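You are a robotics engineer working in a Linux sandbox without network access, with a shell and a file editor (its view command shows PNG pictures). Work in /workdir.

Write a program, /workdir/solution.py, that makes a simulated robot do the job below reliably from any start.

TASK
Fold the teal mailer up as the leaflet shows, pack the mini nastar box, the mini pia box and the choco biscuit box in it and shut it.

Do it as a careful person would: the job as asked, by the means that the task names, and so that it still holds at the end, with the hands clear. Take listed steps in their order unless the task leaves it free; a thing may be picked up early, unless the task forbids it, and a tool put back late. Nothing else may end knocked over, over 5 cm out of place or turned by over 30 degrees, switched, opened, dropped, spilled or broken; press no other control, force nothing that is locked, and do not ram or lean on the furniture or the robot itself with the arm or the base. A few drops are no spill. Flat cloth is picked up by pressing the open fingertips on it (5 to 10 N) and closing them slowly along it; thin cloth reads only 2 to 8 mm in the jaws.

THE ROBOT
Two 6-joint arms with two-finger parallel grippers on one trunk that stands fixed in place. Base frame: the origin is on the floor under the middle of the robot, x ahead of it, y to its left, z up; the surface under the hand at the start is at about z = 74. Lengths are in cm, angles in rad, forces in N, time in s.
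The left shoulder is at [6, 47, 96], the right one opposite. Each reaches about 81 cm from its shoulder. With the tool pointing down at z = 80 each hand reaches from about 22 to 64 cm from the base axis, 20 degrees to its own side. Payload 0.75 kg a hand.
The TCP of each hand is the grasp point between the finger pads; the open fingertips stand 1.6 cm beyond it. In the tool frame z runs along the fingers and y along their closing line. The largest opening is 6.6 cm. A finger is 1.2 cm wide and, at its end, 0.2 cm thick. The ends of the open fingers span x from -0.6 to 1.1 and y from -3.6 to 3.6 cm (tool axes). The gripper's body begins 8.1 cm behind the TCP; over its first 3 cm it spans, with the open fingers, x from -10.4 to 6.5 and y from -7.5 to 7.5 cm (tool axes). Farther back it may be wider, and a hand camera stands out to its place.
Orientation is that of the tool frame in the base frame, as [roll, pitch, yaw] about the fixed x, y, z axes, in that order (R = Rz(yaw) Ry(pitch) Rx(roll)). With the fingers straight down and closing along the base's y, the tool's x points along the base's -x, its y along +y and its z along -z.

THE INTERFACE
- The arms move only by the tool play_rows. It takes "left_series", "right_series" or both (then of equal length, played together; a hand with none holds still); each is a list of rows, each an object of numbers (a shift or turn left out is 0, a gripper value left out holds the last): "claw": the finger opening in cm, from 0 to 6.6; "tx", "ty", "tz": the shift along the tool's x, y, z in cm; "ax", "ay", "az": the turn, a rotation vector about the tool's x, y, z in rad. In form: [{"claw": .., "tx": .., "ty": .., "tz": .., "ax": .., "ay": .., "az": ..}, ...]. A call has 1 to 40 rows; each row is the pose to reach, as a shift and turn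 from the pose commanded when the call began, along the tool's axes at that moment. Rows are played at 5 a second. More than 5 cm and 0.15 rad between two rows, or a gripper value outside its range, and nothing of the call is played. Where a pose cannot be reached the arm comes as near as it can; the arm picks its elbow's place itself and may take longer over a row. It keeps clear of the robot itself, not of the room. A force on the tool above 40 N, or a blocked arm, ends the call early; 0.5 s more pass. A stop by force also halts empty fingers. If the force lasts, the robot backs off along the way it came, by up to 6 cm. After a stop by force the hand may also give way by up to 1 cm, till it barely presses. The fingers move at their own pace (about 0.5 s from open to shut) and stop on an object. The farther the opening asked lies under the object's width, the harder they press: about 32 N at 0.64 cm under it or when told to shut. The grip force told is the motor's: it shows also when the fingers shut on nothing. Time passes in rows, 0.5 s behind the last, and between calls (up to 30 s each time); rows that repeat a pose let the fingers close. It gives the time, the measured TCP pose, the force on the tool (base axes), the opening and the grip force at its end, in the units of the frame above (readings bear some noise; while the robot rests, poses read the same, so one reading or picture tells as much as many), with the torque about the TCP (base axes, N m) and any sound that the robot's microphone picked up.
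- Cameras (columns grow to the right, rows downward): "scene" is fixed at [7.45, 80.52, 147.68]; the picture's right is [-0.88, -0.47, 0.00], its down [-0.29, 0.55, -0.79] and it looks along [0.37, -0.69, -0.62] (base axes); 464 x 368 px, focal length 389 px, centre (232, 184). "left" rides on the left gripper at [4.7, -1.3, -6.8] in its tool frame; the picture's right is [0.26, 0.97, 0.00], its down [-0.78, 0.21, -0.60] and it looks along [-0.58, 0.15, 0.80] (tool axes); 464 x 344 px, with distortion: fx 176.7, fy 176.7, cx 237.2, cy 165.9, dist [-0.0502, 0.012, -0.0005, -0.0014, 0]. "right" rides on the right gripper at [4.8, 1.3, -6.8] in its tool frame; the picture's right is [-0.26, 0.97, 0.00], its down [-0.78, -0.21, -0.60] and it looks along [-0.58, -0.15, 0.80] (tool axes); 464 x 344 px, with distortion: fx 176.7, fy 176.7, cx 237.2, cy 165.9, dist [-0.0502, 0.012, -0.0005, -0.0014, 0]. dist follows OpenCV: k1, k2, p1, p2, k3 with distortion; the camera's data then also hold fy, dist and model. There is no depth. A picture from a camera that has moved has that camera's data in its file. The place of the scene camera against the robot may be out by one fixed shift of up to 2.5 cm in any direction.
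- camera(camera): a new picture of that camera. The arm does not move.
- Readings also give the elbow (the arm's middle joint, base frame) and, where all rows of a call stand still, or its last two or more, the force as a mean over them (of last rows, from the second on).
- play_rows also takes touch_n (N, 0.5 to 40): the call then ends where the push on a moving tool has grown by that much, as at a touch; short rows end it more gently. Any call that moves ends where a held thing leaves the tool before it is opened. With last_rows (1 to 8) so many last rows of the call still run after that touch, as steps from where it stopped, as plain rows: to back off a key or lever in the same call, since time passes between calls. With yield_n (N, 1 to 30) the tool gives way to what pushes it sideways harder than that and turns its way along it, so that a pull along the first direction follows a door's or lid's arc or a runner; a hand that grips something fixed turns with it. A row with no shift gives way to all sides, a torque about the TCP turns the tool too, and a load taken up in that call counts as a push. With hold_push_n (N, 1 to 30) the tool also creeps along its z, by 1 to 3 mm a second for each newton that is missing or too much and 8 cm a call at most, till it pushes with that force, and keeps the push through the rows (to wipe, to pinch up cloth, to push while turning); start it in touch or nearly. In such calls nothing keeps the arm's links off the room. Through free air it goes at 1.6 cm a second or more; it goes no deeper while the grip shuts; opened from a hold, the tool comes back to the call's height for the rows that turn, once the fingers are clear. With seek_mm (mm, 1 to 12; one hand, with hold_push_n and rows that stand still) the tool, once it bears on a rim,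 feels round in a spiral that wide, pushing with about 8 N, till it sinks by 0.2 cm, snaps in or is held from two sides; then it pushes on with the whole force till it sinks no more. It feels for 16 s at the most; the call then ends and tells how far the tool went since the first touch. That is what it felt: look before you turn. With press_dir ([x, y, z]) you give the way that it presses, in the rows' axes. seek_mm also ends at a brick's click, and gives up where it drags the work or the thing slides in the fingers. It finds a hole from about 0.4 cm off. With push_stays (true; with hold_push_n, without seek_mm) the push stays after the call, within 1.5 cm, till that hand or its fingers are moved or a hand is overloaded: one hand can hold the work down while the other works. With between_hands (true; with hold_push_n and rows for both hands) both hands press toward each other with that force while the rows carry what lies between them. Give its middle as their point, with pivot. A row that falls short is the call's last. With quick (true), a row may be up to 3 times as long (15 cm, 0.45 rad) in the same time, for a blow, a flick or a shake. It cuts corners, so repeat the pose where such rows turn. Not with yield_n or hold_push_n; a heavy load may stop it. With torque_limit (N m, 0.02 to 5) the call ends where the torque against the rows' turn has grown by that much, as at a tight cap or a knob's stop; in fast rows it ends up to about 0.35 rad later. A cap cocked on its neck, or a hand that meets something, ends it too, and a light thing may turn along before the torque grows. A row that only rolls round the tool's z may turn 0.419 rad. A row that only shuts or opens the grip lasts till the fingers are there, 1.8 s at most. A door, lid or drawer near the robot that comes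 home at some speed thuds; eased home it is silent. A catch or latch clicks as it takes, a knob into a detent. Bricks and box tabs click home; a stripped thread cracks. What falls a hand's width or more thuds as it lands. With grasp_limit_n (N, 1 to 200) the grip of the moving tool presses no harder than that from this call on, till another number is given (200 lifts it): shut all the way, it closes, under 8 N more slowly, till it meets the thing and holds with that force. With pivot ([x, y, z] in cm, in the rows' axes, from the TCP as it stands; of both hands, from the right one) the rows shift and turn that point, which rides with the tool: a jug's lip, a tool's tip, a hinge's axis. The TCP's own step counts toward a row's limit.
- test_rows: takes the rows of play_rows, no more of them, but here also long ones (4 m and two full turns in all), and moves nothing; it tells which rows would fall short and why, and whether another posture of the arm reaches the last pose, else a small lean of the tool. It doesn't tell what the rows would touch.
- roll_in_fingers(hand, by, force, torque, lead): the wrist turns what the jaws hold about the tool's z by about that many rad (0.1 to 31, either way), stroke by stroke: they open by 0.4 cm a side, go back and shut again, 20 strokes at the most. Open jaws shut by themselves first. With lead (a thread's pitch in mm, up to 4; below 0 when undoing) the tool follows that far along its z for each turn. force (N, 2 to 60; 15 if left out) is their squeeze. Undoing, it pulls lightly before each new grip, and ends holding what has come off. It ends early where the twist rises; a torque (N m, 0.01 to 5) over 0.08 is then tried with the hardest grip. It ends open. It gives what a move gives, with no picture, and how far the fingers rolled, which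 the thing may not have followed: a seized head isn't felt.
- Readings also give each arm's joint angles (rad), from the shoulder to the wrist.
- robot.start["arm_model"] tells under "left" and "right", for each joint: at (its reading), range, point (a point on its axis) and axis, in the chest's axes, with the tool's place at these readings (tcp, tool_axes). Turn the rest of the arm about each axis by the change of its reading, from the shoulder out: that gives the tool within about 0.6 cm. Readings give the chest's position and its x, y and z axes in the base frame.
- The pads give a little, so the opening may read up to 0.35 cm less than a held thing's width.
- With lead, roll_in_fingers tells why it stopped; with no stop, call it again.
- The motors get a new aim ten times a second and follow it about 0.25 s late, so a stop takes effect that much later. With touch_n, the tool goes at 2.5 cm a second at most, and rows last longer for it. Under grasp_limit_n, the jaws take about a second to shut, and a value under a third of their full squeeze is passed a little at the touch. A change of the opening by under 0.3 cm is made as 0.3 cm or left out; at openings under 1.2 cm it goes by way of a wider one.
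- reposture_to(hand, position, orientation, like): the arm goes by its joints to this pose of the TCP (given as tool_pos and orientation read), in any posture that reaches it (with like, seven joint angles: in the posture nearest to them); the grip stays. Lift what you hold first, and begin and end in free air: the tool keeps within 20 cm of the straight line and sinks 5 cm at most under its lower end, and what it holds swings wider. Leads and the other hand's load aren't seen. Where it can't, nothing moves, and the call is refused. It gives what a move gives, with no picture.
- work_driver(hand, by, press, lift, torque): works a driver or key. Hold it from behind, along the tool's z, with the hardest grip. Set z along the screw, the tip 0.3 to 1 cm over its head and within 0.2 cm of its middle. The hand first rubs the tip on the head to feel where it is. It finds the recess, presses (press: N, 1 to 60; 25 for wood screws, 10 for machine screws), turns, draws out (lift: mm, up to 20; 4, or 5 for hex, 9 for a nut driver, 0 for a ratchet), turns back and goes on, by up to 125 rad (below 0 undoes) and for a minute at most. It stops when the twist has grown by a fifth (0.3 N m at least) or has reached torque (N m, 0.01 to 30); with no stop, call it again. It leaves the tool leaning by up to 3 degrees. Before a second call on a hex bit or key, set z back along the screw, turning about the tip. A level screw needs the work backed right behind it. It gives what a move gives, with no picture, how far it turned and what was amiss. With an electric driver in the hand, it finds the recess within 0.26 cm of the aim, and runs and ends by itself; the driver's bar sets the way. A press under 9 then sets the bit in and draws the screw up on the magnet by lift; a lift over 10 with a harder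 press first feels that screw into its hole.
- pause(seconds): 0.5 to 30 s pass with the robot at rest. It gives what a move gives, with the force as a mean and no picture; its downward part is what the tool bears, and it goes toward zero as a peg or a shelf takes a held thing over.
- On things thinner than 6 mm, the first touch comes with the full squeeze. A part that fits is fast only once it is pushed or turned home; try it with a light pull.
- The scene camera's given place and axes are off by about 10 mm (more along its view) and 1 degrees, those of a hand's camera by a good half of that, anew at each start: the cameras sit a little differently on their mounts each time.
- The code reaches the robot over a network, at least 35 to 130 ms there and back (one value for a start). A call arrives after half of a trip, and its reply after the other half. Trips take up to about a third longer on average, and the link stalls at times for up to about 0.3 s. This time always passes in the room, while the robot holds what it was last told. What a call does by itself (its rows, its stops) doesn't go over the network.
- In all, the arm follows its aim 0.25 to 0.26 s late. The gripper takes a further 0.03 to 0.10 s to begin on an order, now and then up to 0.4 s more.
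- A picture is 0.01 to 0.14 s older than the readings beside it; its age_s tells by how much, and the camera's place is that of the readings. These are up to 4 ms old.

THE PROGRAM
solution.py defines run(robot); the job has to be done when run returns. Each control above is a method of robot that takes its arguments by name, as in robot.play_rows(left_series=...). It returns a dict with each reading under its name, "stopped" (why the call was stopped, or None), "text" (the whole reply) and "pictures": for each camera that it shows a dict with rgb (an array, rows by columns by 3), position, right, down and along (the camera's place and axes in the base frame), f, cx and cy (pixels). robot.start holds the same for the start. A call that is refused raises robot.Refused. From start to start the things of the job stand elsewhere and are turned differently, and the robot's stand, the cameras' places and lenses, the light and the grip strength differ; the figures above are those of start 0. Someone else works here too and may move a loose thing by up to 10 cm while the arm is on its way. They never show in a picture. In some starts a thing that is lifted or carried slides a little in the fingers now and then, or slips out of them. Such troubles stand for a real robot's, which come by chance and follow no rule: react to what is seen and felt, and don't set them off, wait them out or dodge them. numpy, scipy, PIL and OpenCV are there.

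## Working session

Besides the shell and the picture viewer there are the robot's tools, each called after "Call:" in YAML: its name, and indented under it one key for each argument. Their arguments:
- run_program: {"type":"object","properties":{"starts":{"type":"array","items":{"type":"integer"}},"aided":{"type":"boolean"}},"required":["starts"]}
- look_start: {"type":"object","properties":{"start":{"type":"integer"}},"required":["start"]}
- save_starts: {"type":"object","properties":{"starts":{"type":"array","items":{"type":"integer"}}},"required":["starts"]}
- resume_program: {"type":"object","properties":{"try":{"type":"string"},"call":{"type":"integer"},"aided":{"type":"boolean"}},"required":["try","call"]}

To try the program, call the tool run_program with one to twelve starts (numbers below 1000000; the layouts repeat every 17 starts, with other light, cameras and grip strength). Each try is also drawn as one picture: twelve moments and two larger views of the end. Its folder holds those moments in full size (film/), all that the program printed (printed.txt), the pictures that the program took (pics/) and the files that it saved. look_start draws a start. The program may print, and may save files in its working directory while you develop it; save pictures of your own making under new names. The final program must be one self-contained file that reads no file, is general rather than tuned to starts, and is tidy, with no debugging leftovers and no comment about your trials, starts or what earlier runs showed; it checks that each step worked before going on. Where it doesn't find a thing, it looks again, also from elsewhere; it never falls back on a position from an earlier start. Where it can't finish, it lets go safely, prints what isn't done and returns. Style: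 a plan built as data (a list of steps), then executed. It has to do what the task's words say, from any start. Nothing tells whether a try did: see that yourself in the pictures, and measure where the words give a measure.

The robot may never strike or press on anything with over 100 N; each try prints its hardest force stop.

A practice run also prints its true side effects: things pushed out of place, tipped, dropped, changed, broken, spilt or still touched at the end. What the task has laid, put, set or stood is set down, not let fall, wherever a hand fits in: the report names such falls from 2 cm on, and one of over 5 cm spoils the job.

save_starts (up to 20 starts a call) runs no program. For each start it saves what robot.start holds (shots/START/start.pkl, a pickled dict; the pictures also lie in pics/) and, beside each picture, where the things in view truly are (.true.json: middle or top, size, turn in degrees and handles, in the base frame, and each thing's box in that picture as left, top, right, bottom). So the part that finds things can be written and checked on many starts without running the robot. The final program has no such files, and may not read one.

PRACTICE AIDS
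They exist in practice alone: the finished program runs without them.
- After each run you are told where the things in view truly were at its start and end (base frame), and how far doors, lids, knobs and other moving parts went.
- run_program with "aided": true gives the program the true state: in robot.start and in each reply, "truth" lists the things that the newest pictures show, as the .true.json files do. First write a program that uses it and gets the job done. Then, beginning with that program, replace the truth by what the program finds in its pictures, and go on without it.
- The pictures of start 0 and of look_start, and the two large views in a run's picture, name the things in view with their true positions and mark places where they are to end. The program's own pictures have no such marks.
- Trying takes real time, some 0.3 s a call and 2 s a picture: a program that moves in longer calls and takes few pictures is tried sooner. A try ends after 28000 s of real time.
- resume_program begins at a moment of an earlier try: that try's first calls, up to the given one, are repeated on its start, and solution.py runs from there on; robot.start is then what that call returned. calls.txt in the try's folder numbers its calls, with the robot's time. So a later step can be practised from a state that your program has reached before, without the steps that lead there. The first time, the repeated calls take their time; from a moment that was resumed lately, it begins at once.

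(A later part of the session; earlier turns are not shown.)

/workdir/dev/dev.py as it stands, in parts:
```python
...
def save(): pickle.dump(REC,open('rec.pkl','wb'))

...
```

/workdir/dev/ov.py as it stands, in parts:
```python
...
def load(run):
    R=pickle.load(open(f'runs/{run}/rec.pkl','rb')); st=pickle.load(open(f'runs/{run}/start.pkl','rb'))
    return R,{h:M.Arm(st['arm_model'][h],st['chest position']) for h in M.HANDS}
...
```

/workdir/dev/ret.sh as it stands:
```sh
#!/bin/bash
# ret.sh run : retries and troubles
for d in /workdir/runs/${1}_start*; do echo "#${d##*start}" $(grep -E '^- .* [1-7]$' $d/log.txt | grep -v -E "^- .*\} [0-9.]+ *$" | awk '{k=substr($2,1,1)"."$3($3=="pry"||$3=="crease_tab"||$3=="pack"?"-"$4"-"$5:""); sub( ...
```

```bash
cd /workdir; cat > dev/packed.py <<'E'
import pickle,sys,glob,numpy as np
for r in sys.argv[1].split():
  for d in sorted(glob.glob(f'/workdir/runs/{r}_start*')):
    try: R=pickle.load(open(d+'/rec.pkl','rb'))
    except Exception as e: continue
    out={}
    for x in R:
        if x['tag']=='look_inside' and 'teal mailer' in x['truth']:
            m=x['truth']['teal mailer']; p=x['box'][0]; p=np.array([*m['centre'][:2],m['yaw']]); a=np.radians(p[2])
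            for n,t in x['truth'].items():
                if n.endswith('box') and np.hypot(*(np.array(t['centre'][:2])-p[:2]))<7:
                    dx,dy=np.array(t['centre'][:2])-p[:2]; out[n[:6]]=(round(dx*np.cos(a)+dy*np.sin(a),1),round(-dx*np.sin(a)+dy*np.cos(a),1),round((t['yaw']-p[2]+90)%180-90),t['tilt'])
    print(d[-11:],*[' '.join(map(str,v))+' |' for v in out.values()])
E
python3 dev/packed.py "056 057 058"
```

```text
056_start24 0.2 0.3 1 0 | 0.2 0.1 0 0 | 0.3 0.2 -1 0 |
056_start30 0.6 0.4 0 0 | 0.0 0.4 -2 0 | -0.2 0.3 0 0 |
056_start35 0.1 0.1 0 0 | 0.1 0.1 -1 0 | 0.0 0.1 0 0 |
056_start45 0.0 0.1 1 0 | -0.3 0.1 -2 0 | 0.1 0.1 0 0 |
057_start36 -0.1 0.2 0 0 | 0.3 0.2 -1 0 | 0.1 0.1 -1 0 |
057_start37 0.0 0.3 1 0 | 0.0 0.1 -1 0 | 0.1 0.2 0 0 |
057_start38 0.7 0.2 1 0 | 0.0 0.0 -1 0 | -0.2 0.4 0 0 |
057_start39 -0.2 0.1 1 0 | 0.4 0.1 0 0 | -0.1 0.0 0 0 |
057_start40 0.1 0.3 1 0 | -0.1 0.2 -1 0 | -0.1 0.1 -1 0 |
057_start42 -0.1 0.2 1 0 | 0.2 0.1 -1 0 | -0.5 0.2 0 0 |
058_start34 -0.1 0.1 1 0 | 0.1 0.1 -1 0 | -0.3 0.3 -1 0 |
058_start43 -0.0 0.1 1 0 | 0.2 0.1 -1 0 | 0.2 0.0 -1 0 |
058_start44
058_start46 -0.4 0.1 0 0 | 0.2 0.1 -1 0 | 0.1 -0.2 0 0 |
058_start48 0.2 0.2 0 0 | 0.1 -0.0 -1 0 | 0.0 0.1 -1 0 |
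058_start49 0.0 0.2 1 0 | -0.1 0.2 -1 0 | 0.0 0.2 -2 0 |
058_start50
058_start53 0.3 0.1 1 0 | 0.3 0.1 -1 0 | 0.0 0.1 -1 0 |
```

Call:
run_program:
  starts: [67,61,70,65,66,52,64,58]
  aided: true

```text
start 67: the program ran to its end; ended at 1299 s after 546 calls; force stops 0; side effects: none; picture: runs/059_start67/film.png
truly, at the start (base frame, cm): teal mailer middle [35.6, 1.4, 74.1], turned -67.0 degrees; mini nastar box middle [38.8, 32.4, 74.8], turned 78.0 degrees; teal mailer inside top [36.0, 1.5, 74.3], turned -67.0 degrees; mini pia box middle [39.6, -28.8, 74.8], turned 117.0 degrees; choco biscuit box middle [60.6, -21.9, 74.8], turned -82.0 degrees; teal mailer left outer wall middle [30.7, 12.9, 74.1], turned to -0.0 degrees (shut 90.0, open 0.0); teal mailer right wall top middle [42.1, -13.8, 74.1], turned to 0.0 degrees (shut 90.0, open 0.0); teal mailer right inner wall middle [43.6, -17.3, 74.1], turned to 0.0 degrees (shut 90.0, open 0.0); teal mailer left back ear middle [39.1, 14.5, 74.1], turned to 0.0 degrees (shut 90.0, open 0.0); teal mailer left wall top middle [29.1, 16.5, 74.1], turned to 0.0 degrees (shut 90.0, open 0.0); teal mailer right outer wall middle [40.5, -10.1, 74.1], turned to -0.0 degrees (shut 90.0, open 0.0); teal mailer right front ear middle [32.1, -11.7, 74.1], turned to -0.0 degrees (shut 90.0, open 0.0); teal mailer left front ear middle [23.7, 7.9, 74.1], turned to -0.0 degrees (shut 90.0, open 0.0); teal mailer left inner wall middle [27.6, 20.1, 74.1], turned to 0.0 degrees (shut 90.0, open 0.0); teal mailer back wall middle [43.5, 4.8, 74.1], turned to -0.0 degrees (shut 90.0, open 0.0); teal mailer front wall middle [27.8, -2.0, 74.1], turned to -0.0 degrees (shut 90.0, open 0.0)
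truly, at the end (base frame, cm): teal mailer middle [36.3, -1.6, 74.2], turned -84.0 degrees; mini pia box middle [36.6, -2.3, 76.7], turned 96.0 degrees; choco biscuit box middle [36.6, -1.7, 78.3], turned -84.0 degrees; teal mailer left wall top middle [35.5, 6.9, 81.4], turned to 94.8 degrees (shut 90.0, open 0.0); teal mailer right wall top middle [37.1, -10.1, 81.4], turned to 93.7 degrees (shut 90.0, open 0.0); teal mailer left outer wall middle [35.4, 7.2, 77.8], turned to 89.6 degrees (shut 90.0, open 0.0); teal mailer right outer wall middle [37.1, -10.4, 77.8], turned to 89.6 degrees (shut 90.0, open 0.0); teal mailer left inner wall middle [35.5, 6.5, 77.8], turned to 84.6 degrees (shut 90.0, open 0.0); teal mailer left lid wing middle [35.8, 5.9, 78.6], turned to 94.4 degrees (shut 90.0, open 0.0); teal mailer right inner wall middle [37.1, -9.7, 77.8], turned to 85.7 degrees (shut 90.0, open 0.0); teal mailer right lid wing middle [37.3, -9.1, 78.6], turned to 92.8 degrees (shut 90.0, open 0.0); teal mailer lid middle [36.3, -1.6, 81.2], turned to 91.4 degrees (shut 90.0, open 0.0); teal mailer front wall middle [31.4, -2.1, 77.8], turned to 89.3 degrees (shut 90.0, open 0.0); teal mailer tuck flap middle [31.7, -2.1, 77.7], turned to 88.2 degrees (shut 90.0, open 0.0); teal mailer back wall middle [41.1, -1.2, 77.8], turned to 91.0 degrees (shut 90.0, open 0.0)
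truly, parts that move: teal mailer left outer wall turns from 90 (shut) to 0 (open) degrees: -0 at the start, -0.1 to 90.5 on the way, 89.6 at the end; teal mailer right wall top turns from 90 (shut) to 0 (open) degrees: 0 at the start, -0.1 to 98.9 on the way, 93.7 at the end; teal mailer right inner wall turns from 90 (shut) to 0 (open) degrees: 0 at the start, 0 to 107.2 on the way, 85.7 at the end; teal mailer left back ear turns from 90 (shut) to 0 (open) degrees: 0 at the start, -74.5 to 160.2 on the way, 89.4 at the end; teal mailer left wall top turns from 90 (shut) to 0 (open) degrees: 0 at the start, -0.1 to 95 on the way, 94.8 at the end; teal mailer right outer wall turns from 90 (shut) to 0 (open) degrees: -0 at the start, -0 to 90.4 on the way, 89.6 at the end; teal mailer right front ear turns from 90 (shut) to 0 (open) degrees: -0 at the start, -34 to 158.9 on the way, 89.4 at the end; teal mailer left front ear turns from 90 (shut) to 0 (open) degrees: -0 at the start, -34 to 160.2 on the way, 89.4 at the end
The mailer is folded, packed and shut.

start 61: the program ran to its end; ended at 1203 s after 507 calls; force stops 0; side effects: none; picture: runs/059_start61/film.png
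truly, at the start (base frame, cm): teal mailer middle [40.1, -15.9, 74.1], turned -116.0 degrees; mini nastar box middle [29.1, 17.3, 74.8], turned -6.0 degrees; teal mailer inside top [40.5, -16.1, 74.3], turned -116.0 degrees; mini pia box middle [31.8, -48.4, 74.8], turned -160.0 degrees; choco biscuit box middle [44.0, -36.9, 74.8], turned -17.0 degrees; teal mailer left front ear middle [37.2, -2.7, 74.1], turned to -0.0 degrees (shut 90.0, open 0.0); teal mailer front wall middle [32.5, -12.2, 74.1], turned to 0.0 degrees (shut 90.0, open 0.0); teal mailer left outer wall middle [45.6, -4.6, 74.1], turned to 0.0 degrees (shut 90.0, open 0.0); teal mailer left wall top middle [47.3, -1.1, 74.1], turned to -0.0 degrees (shut 90.0, open 0.0); teal mailer right front ear middle [27.9, -21.9, 74.1], turned to -0.0 degrees (shut 90.0, open 0.0); teal mailer left inner wall middle [49.0, 2.5, 74.1], turned to -0.0 degrees (shut 90.0, open 0.0); teal mailer left back ear middle [52.3, -9.9, 74.1], turned to 0.0 degrees (shut 90.0, open 0.0); teal mailer right inner wall middle [31.3, -34.3, 74.1], turned to -0.0 degrees (shut 90.0, open 0.0); teal mailer back wall middle [47.9, -19.6, 74.1], turned to -0.0 degrees (shut 90.0, open 0.0); teal mailer right outer wall middle [34.7, -27.2, 74.1], turned to 0.0 degrees (shut 90.0, open 0.0); teal mailer right wall top middle [33.0, -30.8, 74.1], turned to -0.0 degrees (shut 90.0, open 0.0)
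truly, at the end (base frame, cm): teal mailer middle [37.8, -2.5, 74.2], turned -96.0 degrees; mini pia box middle [38.0, -2.7, 76.7], turned -97.0 degrees; choco biscuit box middle [38.0, -2.3, 78.3], turned 84.0 degrees; teal mailer right wall top middle [37.0, -11.0, 81.4], turned to 93.6 degrees (shut 90.0, open 0.0); teal mailer left wall top middle [38.7, 5.9, 81.4], turned to 94.8 degrees (shut 90.0, open 0.0); teal mailer right outer wall middle [36.9, -11.3, 77.8], turned to 89.6 degrees (shut 90.0, open 0.0); teal mailer left outer wall middle [38.7, 6.3, 77.8], turned to 89.6 degrees (shut 90.0, open 0.0); teal mailer right inner wall middle [37.0, -10.6, 77.8], turned to 85.8 degrees (shut 90.0, open 0.0); teal mailer right lid wing middle [37.3, -10.0, 78.6], turned to 94.4 degrees (shut 90.0, open 0.0); teal mailer left inner wall middle [38.7, 5.6, 77.8], turned to 84.6 degrees (shut 90.0, open 0.0); teal mailer left lid wing middle [38.9, 4.8, 78.6], turned to 96.7 degrees (shut 90.0, open 0.0); teal mailer lid middle [37.9, -2.5, 81.3], turned to 91.3 degrees (shut 90.0, open 0.0); teal mailer tuck flap middle [33.2, -2.1, 77.8], turned to 88.3 degrees (shut 90.0, open 0.0); teal mailer front wall middle [32.9, -2.0, 77.8], turned to 89.3 degrees (shut 90.0, open 0.0); teal mailer back wall middle [42.6, -3.0, 77.8], turned to 91.0 degrees (shut 90.0, open 0.0); leaflet middle [71.0, 28.1, 87.3], turned -85.0 degrees
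truly, parts that move: teal mailer left front ear turns from 90 (shut) to 0 (open) degrees: -0 at the start, -38.3 to 163.3 on the way, 89.4 at the end; teal mailer front wall turns from 90 (shut) to 0 (open) degrees: 0 at the start, 0 to 151.1 on the way, 89.3 at the end; teal mailer left outer wall turns from 90 (shut) to 0 (open) degrees: 0 at the start, 0 to 90.5 on the way, 89.6 at the end; teal mailer left wall top turns from 90 (shut) to 0 (open) degrees: -0 at the start, -0 to 95.4 on the way, 94.8 at the end; teal mailer right front ear turns from 90 (shut) to 0 (open) degrees: -0 at the start, -38.3 to 162.9 on the way, 89.4 at the end; teal mailer left inner wall turns from 90 (shut) to 0 (open) degrees: -0 at the start, -0 to 110.8 on the way, 84.6 at the end; teal mailer left back ear turns from 90 (shut) to 0 (open) degrees: 0 at the start, -70.4 to 161.8 on the way, 89.4 at the end; teal mailer right inner wall turns from 90 (shut) to 0 (open) degrees: -0 at the start, -0 to 109.2 on the way, 85.8 at the end
The mailer is folded, packed and shut.

start 70: the program ran to its end; ended at 1481 s after 596 calls; force stops 0; side effects: none; picture: runs/059_start70/film.png
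truly, at the start (base frame, cm): teal mailer middle [26.5, 6.2, 74.1], turned -79.0 degrees; mini nastar box middle [35.0, 37.6, 74.8], turned 95.0 degrees; teal mailer inside top [26.9, 6.3, 74.3], turned -79.0 degrees; mini pia box middle [22.6, -26.2, 74.8], turned 85.0 degrees; choco biscuit box middle [38.1, -22.9, 74.8], turned -75.0 degrees; teal mailer left back ear middle [32.7, 18.3, 74.1], turned to 0.0 degrees (shut 90.0, open 0.0); teal mailer back wall middle [34.9, 7.8, 74.1], turned to -0.0 degrees (shut 90.0, open 0.0); teal mailer left outer wall middle [24.1, 18.5, 74.1], turned to -0.0 degrees (shut 90.0, open 0.0); teal mailer left lid wing middle [41.0, 19.6, 74.1], turned to 0.0 degrees (shut 90.0, open 0.0); teal mailer left wall top middle [23.3, 22.4, 74.1], turned to 0.0 degrees (shut 90.0, open 0.0); teal mailer lid middle [43.1, 9.4, 74.1], turned to -0.0 degrees (shut 90.0, open 0.0); teal mailer left inner wall middle [22.6, 26.2, 74.1], turned to 0.0 degrees (shut 90.0, open 0.0); teal mailer right wall top middle [29.6, -10.0, 74.1], turned to 0.0 degrees (shut 90.0, open 0.0); teal mailer right outer wall middle [28.8, -6.1, 74.1], turned to -0.0 degrees (shut 90.0, open 0.0); teal mailer right inner wall middle [30.3, -13.8, 74.1], turned to 0.0 degrees (shut 90.0, open 0.0); teal mailer front wall middle [18.1, 4.6, 74.1], turned to -0.0 degrees (shut 90.0, open 0.0)
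truly, at the end (base frame, cm): teal mailer middle [35.5, -2.6, 74.1], turned -85.0 degrees; mini pia box middle [35.8, -3.2, 76.7], turned 95.0 degrees; choco biscuit box middle [35.7, -2.9, 78.3], turned -86.0 degrees; teal mailer left wall top middle [34.8, 5.9, 81.4], turned to 94.7 degrees (shut 90.0, open 0.0); teal mailer right wall top middle [36.1, -11.1, 81.4], turned to 93.1 degrees (shut 90.0, open 0.0); teal mailer left outer wall middle [34.8, 6.2, 77.8], turned to 89.6 degrees (shut 90.0, open 0.0); teal mailer right outer wall middle [36.2, -11.4, 77.8], turned to 89.7 degrees (shut 90.0, open 0.0); teal mailer left inner wall middle [34.8, 5.5, 77.8], turned to 84.7 degrees (shut 90.0, open 0.0); teal mailer right inner wall middle [36.1, -10.7, 77.9], turned to 86.3 degrees (shut 90.0, open 0.0); teal mailer left lid wing middle [35.1, 4.7, 78.6], turned to 97.5 degrees (shut 90.0, open 0.0); teal mailer right lid wing middle [36.3, -10.1, 78.6], turned to 94.8 degrees (shut 90.0, open 0.0); teal mailer lid middle [35.5, -2.6, 81.3], turned to 91.3 degrees (shut 90.0, open 0.0); teal mailer tuck flap middle [30.8, -3.0, 77.8], turned to 88.3 degrees (shut 90.0, open 0.0); teal mailer front wall middle [30.5, -3.0, 77.8], turned to 89.3 degrees (shut 90.0, open 0.0); teal mailer back wall middle [40.3, -2.2, 77.8], turned to 91.0 degrees (shut 90.0, open 0.0); leaflet middle [58.3, 42.2, 87.3], turned -91.0 degrees
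truly, parts that move: teal mailer left back ear turns from 90 (shut) to 0 (open) degrees: 0 at the start, -72.8 to 160.9 on the way, 89.4 at the end; teal mailer back wall turns from 90 (shut) to 0 (open) degrees: -0 at the start, -0 to 97.3 on the way, 91 at the end; teal mailer left outer wall turns from 90 (shut) to 0 (open) degrees: -0 at the start, -0 to 90.4 on the way, 89.6 at the end; teal mailer left lid wing turns from 90 (shut) to 0 (open) degrees: 0 at the start, 0 to 165.8 on the way, 97.5 at the end; teal mailer left wall top turns from 90 (shut) to 0 (open) degrees: 0 at the start, -0.6 to 98.8 on the way, 94.7 at the end; teal mailer lid turns from 90 (shut) to 0 (open) degrees: -0 at the start, -70.7 to 91.5 on the way, 91.3 at the end; teal mailer left inner wall turns from 90 (shut) to 0 (open) degrees: 0 at the start, 0 to 109.3 on the way, 84.7 at the end; teal mailer right wall top turns from 90 (shut) to 0 (open) degrees: 0 at the start, -0.1 to 99 on the way, 93.1 at the end
The mailer is folded, packed and shut.

start 65: the program ran to its end; ended at 1268 s after 527 calls; force stops 0; side effects: none; picture: runs/059_start65/film.png
truly, at the start (base frame, cm): teal mailer middle [35.8, 3.4, 74.1], turned -121.0 degrees; mini nastar box middle [49.6, 37.0, 74.8], turned -66.0 degrees; teal mailer inside top [36.1, 3.2, 74.3], turned -121.0 degrees; mini pia box middle [38.3, -29.1, 74.8], turned 3.0 degrees; choco biscuit box middle [62.2, -21.7, 74.8], turned 173.0 degrees; teal mailer right back ear middle [37.5, -10.1, 74.1], turned to 0.0 degrees (shut 90.0, open 0.0); teal mailer right lid wing middle [44.8, -14.2, 74.1], turned to 0.0 degrees (shut 90.0, open 0.0); teal mailer right wall top middle [27.3, -10.7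, 74.1], turned to 0.0 degrees (shut 90.0, open 0.0); teal mailer right inner wall middle [25.3, -14.1, 74.1], turned to 0.0 degrees (shut 90.0, open 0.0); teal mailer right outer wall middle [29.3, -7.3, 74.1], turned to -0.0 degrees (shut 90.0, open 0.0); teal mailer lid middle [50.3, -5.3, 74.1], turned to -0.0 degrees (shut 90.0, open 0.0); teal mailer back wall middle [43.1, -1.0, 74.1], turned to -0.0 degrees (shut 90.0, open 0.0); teal mailer left front ear middle [34.1, 16.8, 74.1], turned to -0.0 degrees (shut 90.0, open 0.0); teal mailer front wall middle [28.5, 7.8, 74.1], turned to -0.0 degrees (shut 90.0, open 0.0); teal mailer tuck flap middle [57.2, -9.5, 74.1], turned to -0.0 degrees (shut 90.0, open 0.0); teal mailer left outer wall middle [42.2, 14.1, 74.1], turned to -0.0 degrees (shut 90.0, open 0.0)
truly, at the end (base frame, cm): teal mailer middle [37.3, -1.0, 74.2], turned -89.0 degrees; mini pia box middle [37.4, -1.0, 76.7], turned -89.0 degrees; choco biscuit box middle [37.4, -0.8, 78.3], turned 91.0 degrees; teal mailer left wall top middle [37.1, 7.6, 81.4], turned to 94.8 degrees (shut 90.0, open 0.0); teal mailer right wall top middle [37.5, -9.5, 81.4], turned to 93.4 degrees (shut 90.0, open 0.0); teal mailer left outer wall middle [37.1, 7.9, 77.8], turned to 89.6 degrees (shut 90.0, open 0.0); teal mailer right outer wall middle [37.5, -9.8, 77.8], turned to 89.6 degrees (shut 90.0, open 0.0); teal mailer left inner wall middle [37.1, 7.2, 77.8], turned to 84.6 degrees (shut 90.0, open 0.0); teal mailer left lid wing middle [37.4, 6.6, 78.6], turned to 94.2 degrees (shut 90.0, open 0.0); teal mailer right inner wall middle [37.4, -9.1, 77.9], turned to 86.1 degrees (shut 90.0, open 0.0); teal mailer right lid wing middle [37.7, -8.5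, 78.6], turned to 93.9 degrees (shut 90.0, open 0.0); teal mailer lid middle [37.3, -1.0, 81.3], turned to 91.4 degrees (shut 90.0, open 0.0); teal mailer tuck flap middle [32.6, -1.1, 77.8], turned to 88.3 degrees (shut 90.0, open 0.0); teal mailer front wall middle [32.3, -1.1, 77.8], turned to 89.3 degrees (shut 90.0, open 0.0); teal mailer back wall middle [42.1, -0.9, 77.8], turned to 91.0 degrees (shut 90.0, open 0.0)
truly, parts that move: teal mailer right back ear turns from 90 (shut) to 0 (open) degrees: 0 at the start, -74.5 to 160.4 on the way, 89.4 at the end; teal mailer right lid wing turns from 90 (shut) to 0 (open) degrees: 0 at the start, -23.2 to 163.8 on the way, 93.9 at the end; teal mailer right wall top turns from 90 (shut) to 0 (open) degrees: 0 at the start, -0.1 to 97.7 on the way, 93.4 at the end; teal mailer right inner wall turns from 90 (shut) to 0 (open) degrees: 0 at the start, 0 to 109.7 on the way, 86.1 at the end; teal mailer right outer wall turns from 90 (shut) to 0 (open) degrees: -0 at the start, -0 to 90.4 on the way, 89.6 at the end; teal mailer lid turns from 90 (shut) to 0 (open) degrees: -0 at the start, -71.8 to 91.5 on the way, 91.4 at the end; teal mailer back wall turns from 90 (shut) to 0 (open) degrees: -0 at the start, -0 to 96.9 on the way, 91 at the end; teal mailer left front ear turns from 90 (shut) to 0 (open) degrees: -0 at the start, -30.5 to 161.1 on the way, 89.4 at the end
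In the move clear_away, the mini pia box has been moved.
The mailer is folded, packed and shut.

start 66: the program ran to its end; ended at 1294 s after 513 calls; force stops 0; side effects: none; picture: runs/059_start66/film.png
truly, at the start (base frame, cm): teal mailer middle [31.6, 2.1, 74.1], turned -100.0 degrees; mini nastar box middle [40.4, 35.1, 74.8], turned -99.0 degrees; teal mailer inside top [32.0, 2.0, 74.3], turned -100.0 degrees; mini pia box middle [44.8, -36.5, 74.8], turned -2.0 degrees; choco biscuit box middle [40.9, -23.2, 74.8], turned 68.0 degrees; teal mailer left outer wall middle [33.8, 14.4, 74.1], turned to -0.0 degrees (shut 90.0, open 0.0); teal mailer left wall top middle [34.5, 18.3, 74.1], turned to 0.0 degrees (shut 90.0, open 0.0); teal mailer left front ear middle [25.3, 14.0, 74.1], turned to -0.0 degrees (shut 90.0, open 0.0); teal mailer left back ear middle [41.8, 11.1, 74.1], turned to 0.0 degrees (shut 90.0, open 0.0); teal mailer left inner wall middle [35.2, 22.1, 74.1], turned to 0.0 degrees (shut 90.0, open 0.0); teal mailer front wall middle [23.3, 3.6, 74.1], turned to -0.0 degrees (shut 90.0, open 0.0); teal mailer back wall middle [40.1, 0.6, 74.1], turned to -0.0 degrees (shut 90.0, open 0.0); teal mailer left lid wing middle [50.0, 9.3, 74.1], turned to 0.0 degrees (shut 90.0, open 0.0); teal mailer lid middle [48.3, -0.9, 74.1], turned to -0.0 degrees (shut 90.0, open 0.0); teal mailer right inner wall middle [28.1, -18.0, 74.1], turned to 0.0 degrees (shut 90.0, open 0.0); teal mailer right wall top middle [28.7, -14.1, 74.1], turned to 0.0 degrees (shut 90.0, open 0.0)
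truly, at the end (base frame, cm): teal mailer middle [38.0, 0.0, 74.2], turned -86.0 degrees; mini nastar box middle [38.0, 0.0, 75.1], turned -86.0 degrees; mini pia box middle [38.1, 0.1, 76.7], turned -88.0 degrees; choco biscuit box middle [38.2, 0.3, 78.3], turned -88.0 degrees; teal mailer left wall top middle [37.4, 8.5, 81.4], turned to 94.8 degrees (shut 90.0, open 0.0); teal mailer right wall top middle [38.5, -8.5, 81.4], turned to 93.2 degrees (shut 90.0, open 0.0); teal mailer left outer wall middle [37.4, 8.8, 77.8], turned to 89.6 degrees (shut 90.0, open 0.0); teal mailer right outer wall middle [38.6, -8.8, 77.8], turned to 89.6 degrees (shut 90.0, open 0.0); teal mailer left inner wall middle [37.4, 8.1, 77.8], turned to 84.6 degrees (shut 90.0, open 0.0); teal mailer left lid wing middle [37.7, 7.4, 78.6], turned to 95.6 degrees (shut 90.0, open 0.0); teal mailer right inner wall middle [38.5, -8.1, 77.9], turned to 86.3 degrees (shut 90.0, open 0.0); teal mailer right lid wing middle [38.7, -7.3, 78.6], turned to 97.4 degrees (shut 90.0, open 0.0); teal mailer lid middle [38.0, 0.0, 81.3], turned to 91.3 degrees (shut 90.0, open 0.0); teal mailer tuck flap middle [33.3, -0.3, 77.8], turned to 88.3 degrees (shut 90.0, open 0.0); teal mailer front wall middle [33.0, -0.3, 77.8], turned to 89.3 degrees (shut 90.0, open 0.0); teal mailer back wall middle [42.8, 0.3, 77.8], turned to 91.0 degrees (shut 90.0, open 0.0)
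truly, parts that move: teal mailer left outer wall turns from 90 (shut) to 0 (open) degrees: -0 at the start, -0 to 90.4 on the way, 89.6 at the end; teal mailer left wall top turns from 90 (shut) to 0 (open) degrees: 0 at the start, 0 to 98.7 on the way, 94.8 at the end; teal mailer left front ear turns from 90 (shut) to 0 (open) degrees: -0 at the start, -40.9 to 162 on the way, 89.4 at the end; teal mailer left back ear turns from 90 (shut) to 0 (open) degrees: 0 at the start, -73.6 to 162.1 on the way, 89.4 at the end; teal mailer left inner wall turns from 90 (shut) to 0 (open) degrees: 0 at the start, 0 to 108.4 on the way, 84.6 at the end; teal mailer front wall turns from 90 (shut) to 0 (open) degrees: -0 at the start, -0 to 151.7 on the way, 89.3 at the end; teal mailer back wall turns from 90 (shut) to 0 (open) degrees: -0 at the start, -0 to 97.4 on the way, 91 at the end; teal mailer left lid wing turns from 90 (shut) to 0 (open) degrees: 0 at the start, 0 to 163.4 on the way, 95.6 at the end
The mailer is folded, packed and shut.

start 52: the program ran to its end; ended at 1351 s after 533 calls; force stops 0; side effects: none; picture: runs/059_start52/film.png
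truly, at the start (base frame, cm): teal mailer middle [29.9, -17.9, 74.1], turned -94.0 degrees; mini nastar box middle [39.7, 12.9, 74.8], turned -166.0 degrees; teal mailer inside top [30.3, -18.0, 74.3], turned -94.0 degrees; mini pia box middle [40.9, -44.5, 74.8], turned -91.0 degrees; choco biscuit box middle [63.4, -33.5, 74.8], turned -118.0 degrees; teal mailer left wall top middle [31.0, -1.5, 74.1], turned to 0.0 degrees (shut 90.0, open 0.0); teal mailer left inner wall middle [31.3, 2.4, 74.1], turned to 0.0 degrees (shut 90.0, open 0.0); teal mailer left outer wall middle [30.7, -5.5, 74.1], turned to -0.0 degrees (shut 90.0, open 0.0); teal mailer left front ear middle [22.2, -6.7, 74.1], turned to -0.0 degrees (shut 90.0, open 0.0); teal mailer right inner wall middle [28.5, -38.3, 74.1], turned to 0.0 degrees (shut 90.0, open 0.0); teal mailer left back ear middle [39.0, -7.9, 74.1], turned to 0.0 degrees (shut 90.0, open 0.0); teal mailer right wall top middle [28.7, -34.4, 74.1], turned to 0.0 degrees (shut 90.0, open 0.0); teal mailer right back ear middle [37.5, -29.1, 74.1], turned to 0.0 degrees (shut 90.0, open 0.0); teal mailer right outer wall middle [29.0, -30.4, 74.1], turned to -0.0 degrees (shut 90.0, open 0.0); teal mailer front wall middle [21.4, -17.3, 74.1], turned to -0.0 degrees (shut 90.0, open 0.0); teal mailer right lid wing middle [45.9, -29.4, 74.1], turned to 0.0 degrees (shut 90.0, open 0.0)
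truly, at the end (base frame, cm): teal mailer middle [37.5, -2.3, 74.1], turned -91.0 degrees; mini pia box middle [37.6, -2.6, 76.7], turned -92.0 degrees; choco biscuit box middle [37.6, -2.5, 78.3], turned -92.0 degrees; teal mailer left wall top middle [37.6, 6.2, 81.4], turned to 94.8 degrees (shut 90.0, open 0.0); teal mailer right wall top middle [37.3, -10.9, 81.4], turned to 93.5 degrees (shut 90.0, open 0.0); teal mailer left outer wall middle [37.6, 6.5, 77.8], turned to 89.6 degrees (shut 90.0, open 0.0); teal mailer right outer wall middle [37.3, -11.2, 77.8], turned to 89.6 degrees (shut 90.0, open 0.0); teal mailer left inner wall middle [37.6, 5.8, 77.8], turned to 84.7 degrees (shut 90.0, open 0.0); teal mailer right inner wall middle [37.3, -10.5, 77.8], turned to 85.9 degrees (shut 90.0, open 0.0); teal mailer left lid wing middle [37.9, 5.0, 78.6], turned to 97.6 degrees (shut 90.0, open 0.0); teal mailer right lid wing middle [37.6, -9.8, 78.6], turned to 96.5 degrees (shut 90.0, open 0.0); teal mailer lid middle [37.5, -2.3, 81.2], turned to 91.4 degrees (shut 90.0, open 0.0); teal mailer tuck flap middle [32.8, -2.3, 77.7], turned to 88.3 degrees (shut 90.0, open 0.0); teal mailer front wall middle [32.5, -2.3, 77.8], turned to 89.3 degrees (shut 90.0, open 0.0); teal mailer back wall middle [42.3, -2.4, 77.8], turned to 91.0 degrees (shut 90.0, open 0.0); leaflet middle [74.3, 18.7, 87.3], turned -97.0 degrees
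truly, parts that move: teal mailer left wall top turns from 90 (shut) to 0 (open) degrees: 0 at the start, 0 to 97.9 on the way, 94.8 at the end; teal mailer left inner wall turns from 90 (shut) to 0 (open) degrees: 0 at the start, 0 to 109.9 on the way, 84.7 at the end; teal mailer left outer wall turns from 90 (shut) to 0 (open) degrees: -0 at the start, -0.1 to 90.5 on the way, 89.6 at the end; teal mailer left front ear turns from 90 (shut) to 0 (open) degrees: -0 at the start, -35.2 to 166.4 on the way, 89.4 at the end; teal mailer right inner wall turns from 90 (shut) to 0 (open) degrees: 0 at the start, 0 to 109.1 on the way, 85.9 at the end; teal mailer left back ear turns from 90 (shut) to 0 (open) degrees: 0 at the start, -70.8 to 155.8 on the way, 89.4 at the end; teal mailer right wall top turns from 90 (shut) to 0 (open) degrees: 0 at the start, -0.1 to 97.2 on the way, 93.5 at the end; teal mailer right back ear turns from 90 (shut) to 0 (open) degrees: 0 at the start, -70.8 to 157.1 on the way, 89.4 at the end
The mailer is folded, packed and shut.

start 64: the program ran to its end; ended at 1365 s after 559 calls; force stops 0; side effects: none; picture: runs/059_start64/film.png
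truly, at the start (base frame, cm): teal mailer middle [26.4, -14.9, 74.1], turned -100.0 degrees; mini nastar box middle [35.5, 30.3, 74.8], turned 95.0 degrees; teal mailer inside top [26.8, -15.0, 74.3], turned -100.0 degrees; mini pia box middle [32.7, -45.2, 74.8], turned -31.0 degrees; choco biscuit box middle [45.5, -32.1, 74.8], turned -122.0 degrees; teal mailer right lid wing middle [41.2, -28.0, 74.1], turned to 0.0 degrees (shut 90.0, open 0.0); teal mailer left wall top middle [29.2, 1.4, 74.1], turned to 0.0 degrees (shut 90.0, open 0.0); teal mailer left outer wall middle [28.5, -2.6, 74.1], turned to -0.0 degrees (shut 90.0, open 0.0); teal mailer left inner wall middle [29.9, 5.2, 74.1], turned to 0.0 degrees (shut 90.0, open 0.0); teal mailer right back ear middle [32.8, -26.8, 74.1], turned to 0.0 degrees (shut 90.0, open 0.0); teal mailer left front ear middle [19.9, -2.9, 74.1], turned to -0.0 degrees (shut 90.0, open 0.0); teal mailer left back ear middle [36.5, -5.8, 74.1], turned to 0.0 degrees (shut 90.0, open 0.0); teal mailer right inner wall middle [22.9, -35.0, 74.1], turned to 0.0 degrees (shut 90.0, open 0.0); teal mailer right wall top middle [23.5, -31.1, 74.1], turned to 0.0 degrees (shut 90.0, open 0.0); teal mailer lid middle [43.1, -17.8, 74.1], turned to -0.0 degrees (shut 90.0, open 0.0); teal mailer right outer wall middle [24.2, -27.2, 74.1], turned to -0.0 degrees (shut 90.0, open 0.0)
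truly, at the end (base frame, cm): teal mailer middle [36.4, -2.9, 74.1], turned -91.0 degrees; mini nastar box middle [36.6, -3.0, 75.1], turned 89.0 degrees; mini pia box middle [36.7, -2.5, 76.7], turned 88.0 degrees; choco biscuit box middle [36.8, -2.3, 78.3], turned -92.0 degrees; teal mailer right wall top middle [36.2, -11.4, 81.4], turned to 93.2 degrees (shut 90.0, open 0.0); teal mailer left wall top middle [36.6, 5.6, 81.4], turned to 94.8 degrees (shut 90.0, open 0.0); teal mailer left outer wall middle [36.6, 6.0, 77.8], turned to 89.6 degrees (shut 90.0, open 0.0); teal mailer right outer wall middle [36.2, -11.7, 77.8], turned to 89.6 degrees (shut 90.0, open 0.0); teal mailer left inner wall middle [36.6, 5.2, 77.8], turned to 84.7 degrees (shut 90.0, open 0.0); teal mailer right inner wall middle [36.2, -11.0, 77.9], turned to 86.2 degrees (shut 90.0, open 0.0); teal mailer right lid wing middle [36.5, -10.3, 78.6], turned to 95.4 degrees (shut 90.0, open 0.0); teal mailer left lid wing middle [36.9, 4.5, 78.6], turned to 96.9 degrees (shut 90.0, open 0.0); teal mailer lid middle [36.5, -2.9, 81.2], turned to 91.4 degrees (shut 90.0, open 0.0); teal mailer tuck flap middle [31.8, -2.8, 77.7], turned to 88.3 degrees (shut 90.0, open 0.0); teal mailer front wall middle [31.5, -2.8, 77.8], turned to 89.3 degrees (shut 90.0, open 0.0); teal mailer back wall middle [41.3, -3.0, 77.8], turned to 91.0 degrees (shut 90.0, open 0.0)
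truly, parts that move: teal mailer right lid wing turns from 90 (shut) to 0 (open) degrees: 0 at the start, -22.3 to 163.7 on the way, 95.4 at the end; teal mailer left wall top turns from 90 (shut) to 0 (open) degrees: 0 at the start, -0.1 to 98.7 on the way, 94.8 at the end; teal mailer left outer wall turns from 90 (shut) to 0 (open) degrees: -0 at the start, -0.1 to 90.4 on the way, 89.6 at the end; teal mailer left inner wall turns from 90 (shut) to 0 (open) degrees: 0 at the start, 0 to 109.7 on the way, 84.7 at the end; teal mailer right back ear turns from 90 (shut) to 0 (open) degrees: 0 at the start, -72.2 to 158.1 on the way, 89.4 at the end; teal mailer left front ear turns from 90 (shut) to 0 (open) degrees: -0 at the start, -39.1 to 161.1 on the way, 89.4 at the end; teal mailer left back ear turns from 90 (shut) to 0 (open) degrees: 0 at the start, -72.2 to 160.3 on the way, 89.4 at the end; teal mailer right inner wall turns from 90 (shut) to 0 (open) degrees: 0 at the start, 0 to 108.7 on the way, 86.2 at the end
In the move pack, the mini nastar box has been moved.
The mailer is folded, packed and shut.

start 58: the program ran to its end; ended at 1651 s after 676 calls; force stops 0; side effects: none; picture: runs/059_start58/film.png
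truly, at the start (base frame, cm): teal mailer middle [34.8, -7.7, 74.1], turned -125.0 degrees; mini nastar box middle [36.2, 24.7, 74.8], turned -43.0 degrees; teal mailer inside top [35.2, -7.9, 74.3], turned -125.0 degrees; mini pia box middle [23.2, -38.7, 74.8], turned 88.0 degrees; choco biscuit box middle [30.5, -43.7, 74.8], turned -87.0 degrees; teal mailer front wall middle [27.9, -2.7, 74.1], turned to -0.0 degrees (shut 90.0, open 0.0); teal mailer left front ear middle [34.2, 5.9, 74.1], turned to -0.0 degrees (shut 90.0, open 0.0); teal mailer right front ear middle [21.8, -11.5, 74.1], turned to -0.0 degrees (shut 90.0, open 0.0); teal mailer left outer wall middle [42.1, 2.5, 74.1], turned to -0.0 degrees (shut 90.0, open 0.0); teal mailer right outer wall middle [27.6, -17.9, 74.1], turned to -0.0 degrees (shut 90.0, open 0.0); teal mailer back wall middle [41.8, -12.7, 74.1], turned to -0.0 degrees (shut 90.0, open 0.0); teal mailer left wall top middle [44.4, 5.7, 74.1], turned to 0.0 degrees (shut 90.0, open 0.0); teal mailer left back ear middle [47.9, -3.9, 74.1], turned to 0.0 degrees (shut 90.0, open 0.0); teal mailer right wall top middle [25.3, -21.1, 74.1], turned to 0.0 degrees (shut 90.0, open 0.0); teal mailer left inner wall middle [46.7, 8.9, 74.1], turned to 0.0 degrees (shut 90.0, open 0.0); teal mailer right back ear middle [35.5, -21.2, 74.1], turned to 0.0 degrees (shut 90.0, open 0.0)
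truly, at the end (base frame, cm): teal mailer middle [38.3, -2.0, 74.2], turned -91.0 degrees; mini nastar box middle [38.4, -2.2, 75.1], turned 89.0 degrees; mini pia box middle [38.6, -2.0, 76.6], turned 89.0 degrees; choco biscuit box middle [38.6, -1.9, 78.1], turned 87.0 degrees; teal mailer right wall top middle [38.2, -10.6, 81.4], turned to 93.0 degrees (shut 90.0, open 0.0); teal mailer left wall top middle [38.5, 6.5, 81.4], turned to 94.8 degrees (shut 90.0, open 0.0); teal mailer right outer wall middle [38.2, -10.9, 77.8], turned to 89.6 degrees (shut 90.0, open 0.0); teal mailer left outer wall middle [38.5, 6.8, 77.8], turned to 89.6 degrees (shut 90.0, open 0.0); teal mailer right inner wall middle [38.2, -10.2, 77.9], turned to 86.4 degrees (shut 90.0, open 0.0); teal mailer right lid wing middle [38.5, -9.4, 78.6], turned to 96.7 degrees (shut 90.0, open 0.0); teal mailer left inner wall middle [38.5, 6.1, 77.8], turned to 84.6 degrees (shut 90.0, open 0.0); teal mailer left lid wing middle [38.7, 5.4, 78.6], turned to 95.7 degrees (shut 90.0, open 0.0); teal mailer lid middle [38.3, -2.0, 81.2], turned to 91.4 degrees (shut 90.0, open 0.0); teal mailer tuck flap middle [33.7, -2.0, 77.7], turned to 88.2 degrees (shut 90.0, open 0.0); teal mailer front wall middle [33.4, -2.0, 77.8], turned to 89.3 degrees (shut 90.0, open 0.0); teal mailer back wall middle [43.2, -2.1, 77.8], turned to 91.0 degrees (shut 90.0, open 0.0)
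truly, parts that move: teal mailer front wall turns from 90 (shut) to 0 (open) degrees: -0 at the start, -0 to 151.2 on the way, 89.3 at the end; teal mailer left front ear turns from 90 (shut) to 0 (open) degrees: -0 at the start, -38.9 to 162 on the way, 89.4 at the end; teal mailer right front ear turns from 90 (shut) to 0 (open) degrees: -0 at the start, -38.9 to 159.7 on the way, 89.4 at the end; teal mailer left outer wall turns from 90 (shut) to 0 (open) degrees: -0 at the start, -0.1 to 90.4 on the way, 89.6 at the end; teal mailer right outer wall turns from 90 (shut) to 0 (open) degrees: -0 at the start, -0 to 90.4 on the way, 89.6 at the end; teal mailer back wall turns from 90 (shut) to 0 (open) degrees: -0 at the start, -0 to 97.5 on the way, 91 at the end; teal mailer left wall top turns from 90 (shut) to 0 (open) degrees: 0 at the start, -0.8 to 98.7 on the way, 94.8 at the end; teal mailer left back ear turns from 90 (shut) to 0 (open) degrees: 0 at the start, -74.3 to 157.5 on the way, 89.4 at the end
In the move clear_away, the mini nastar box has been moved.
In the move clear_away, the choco biscuit box has slipped.
The mailer is folded, packed and shut.
```

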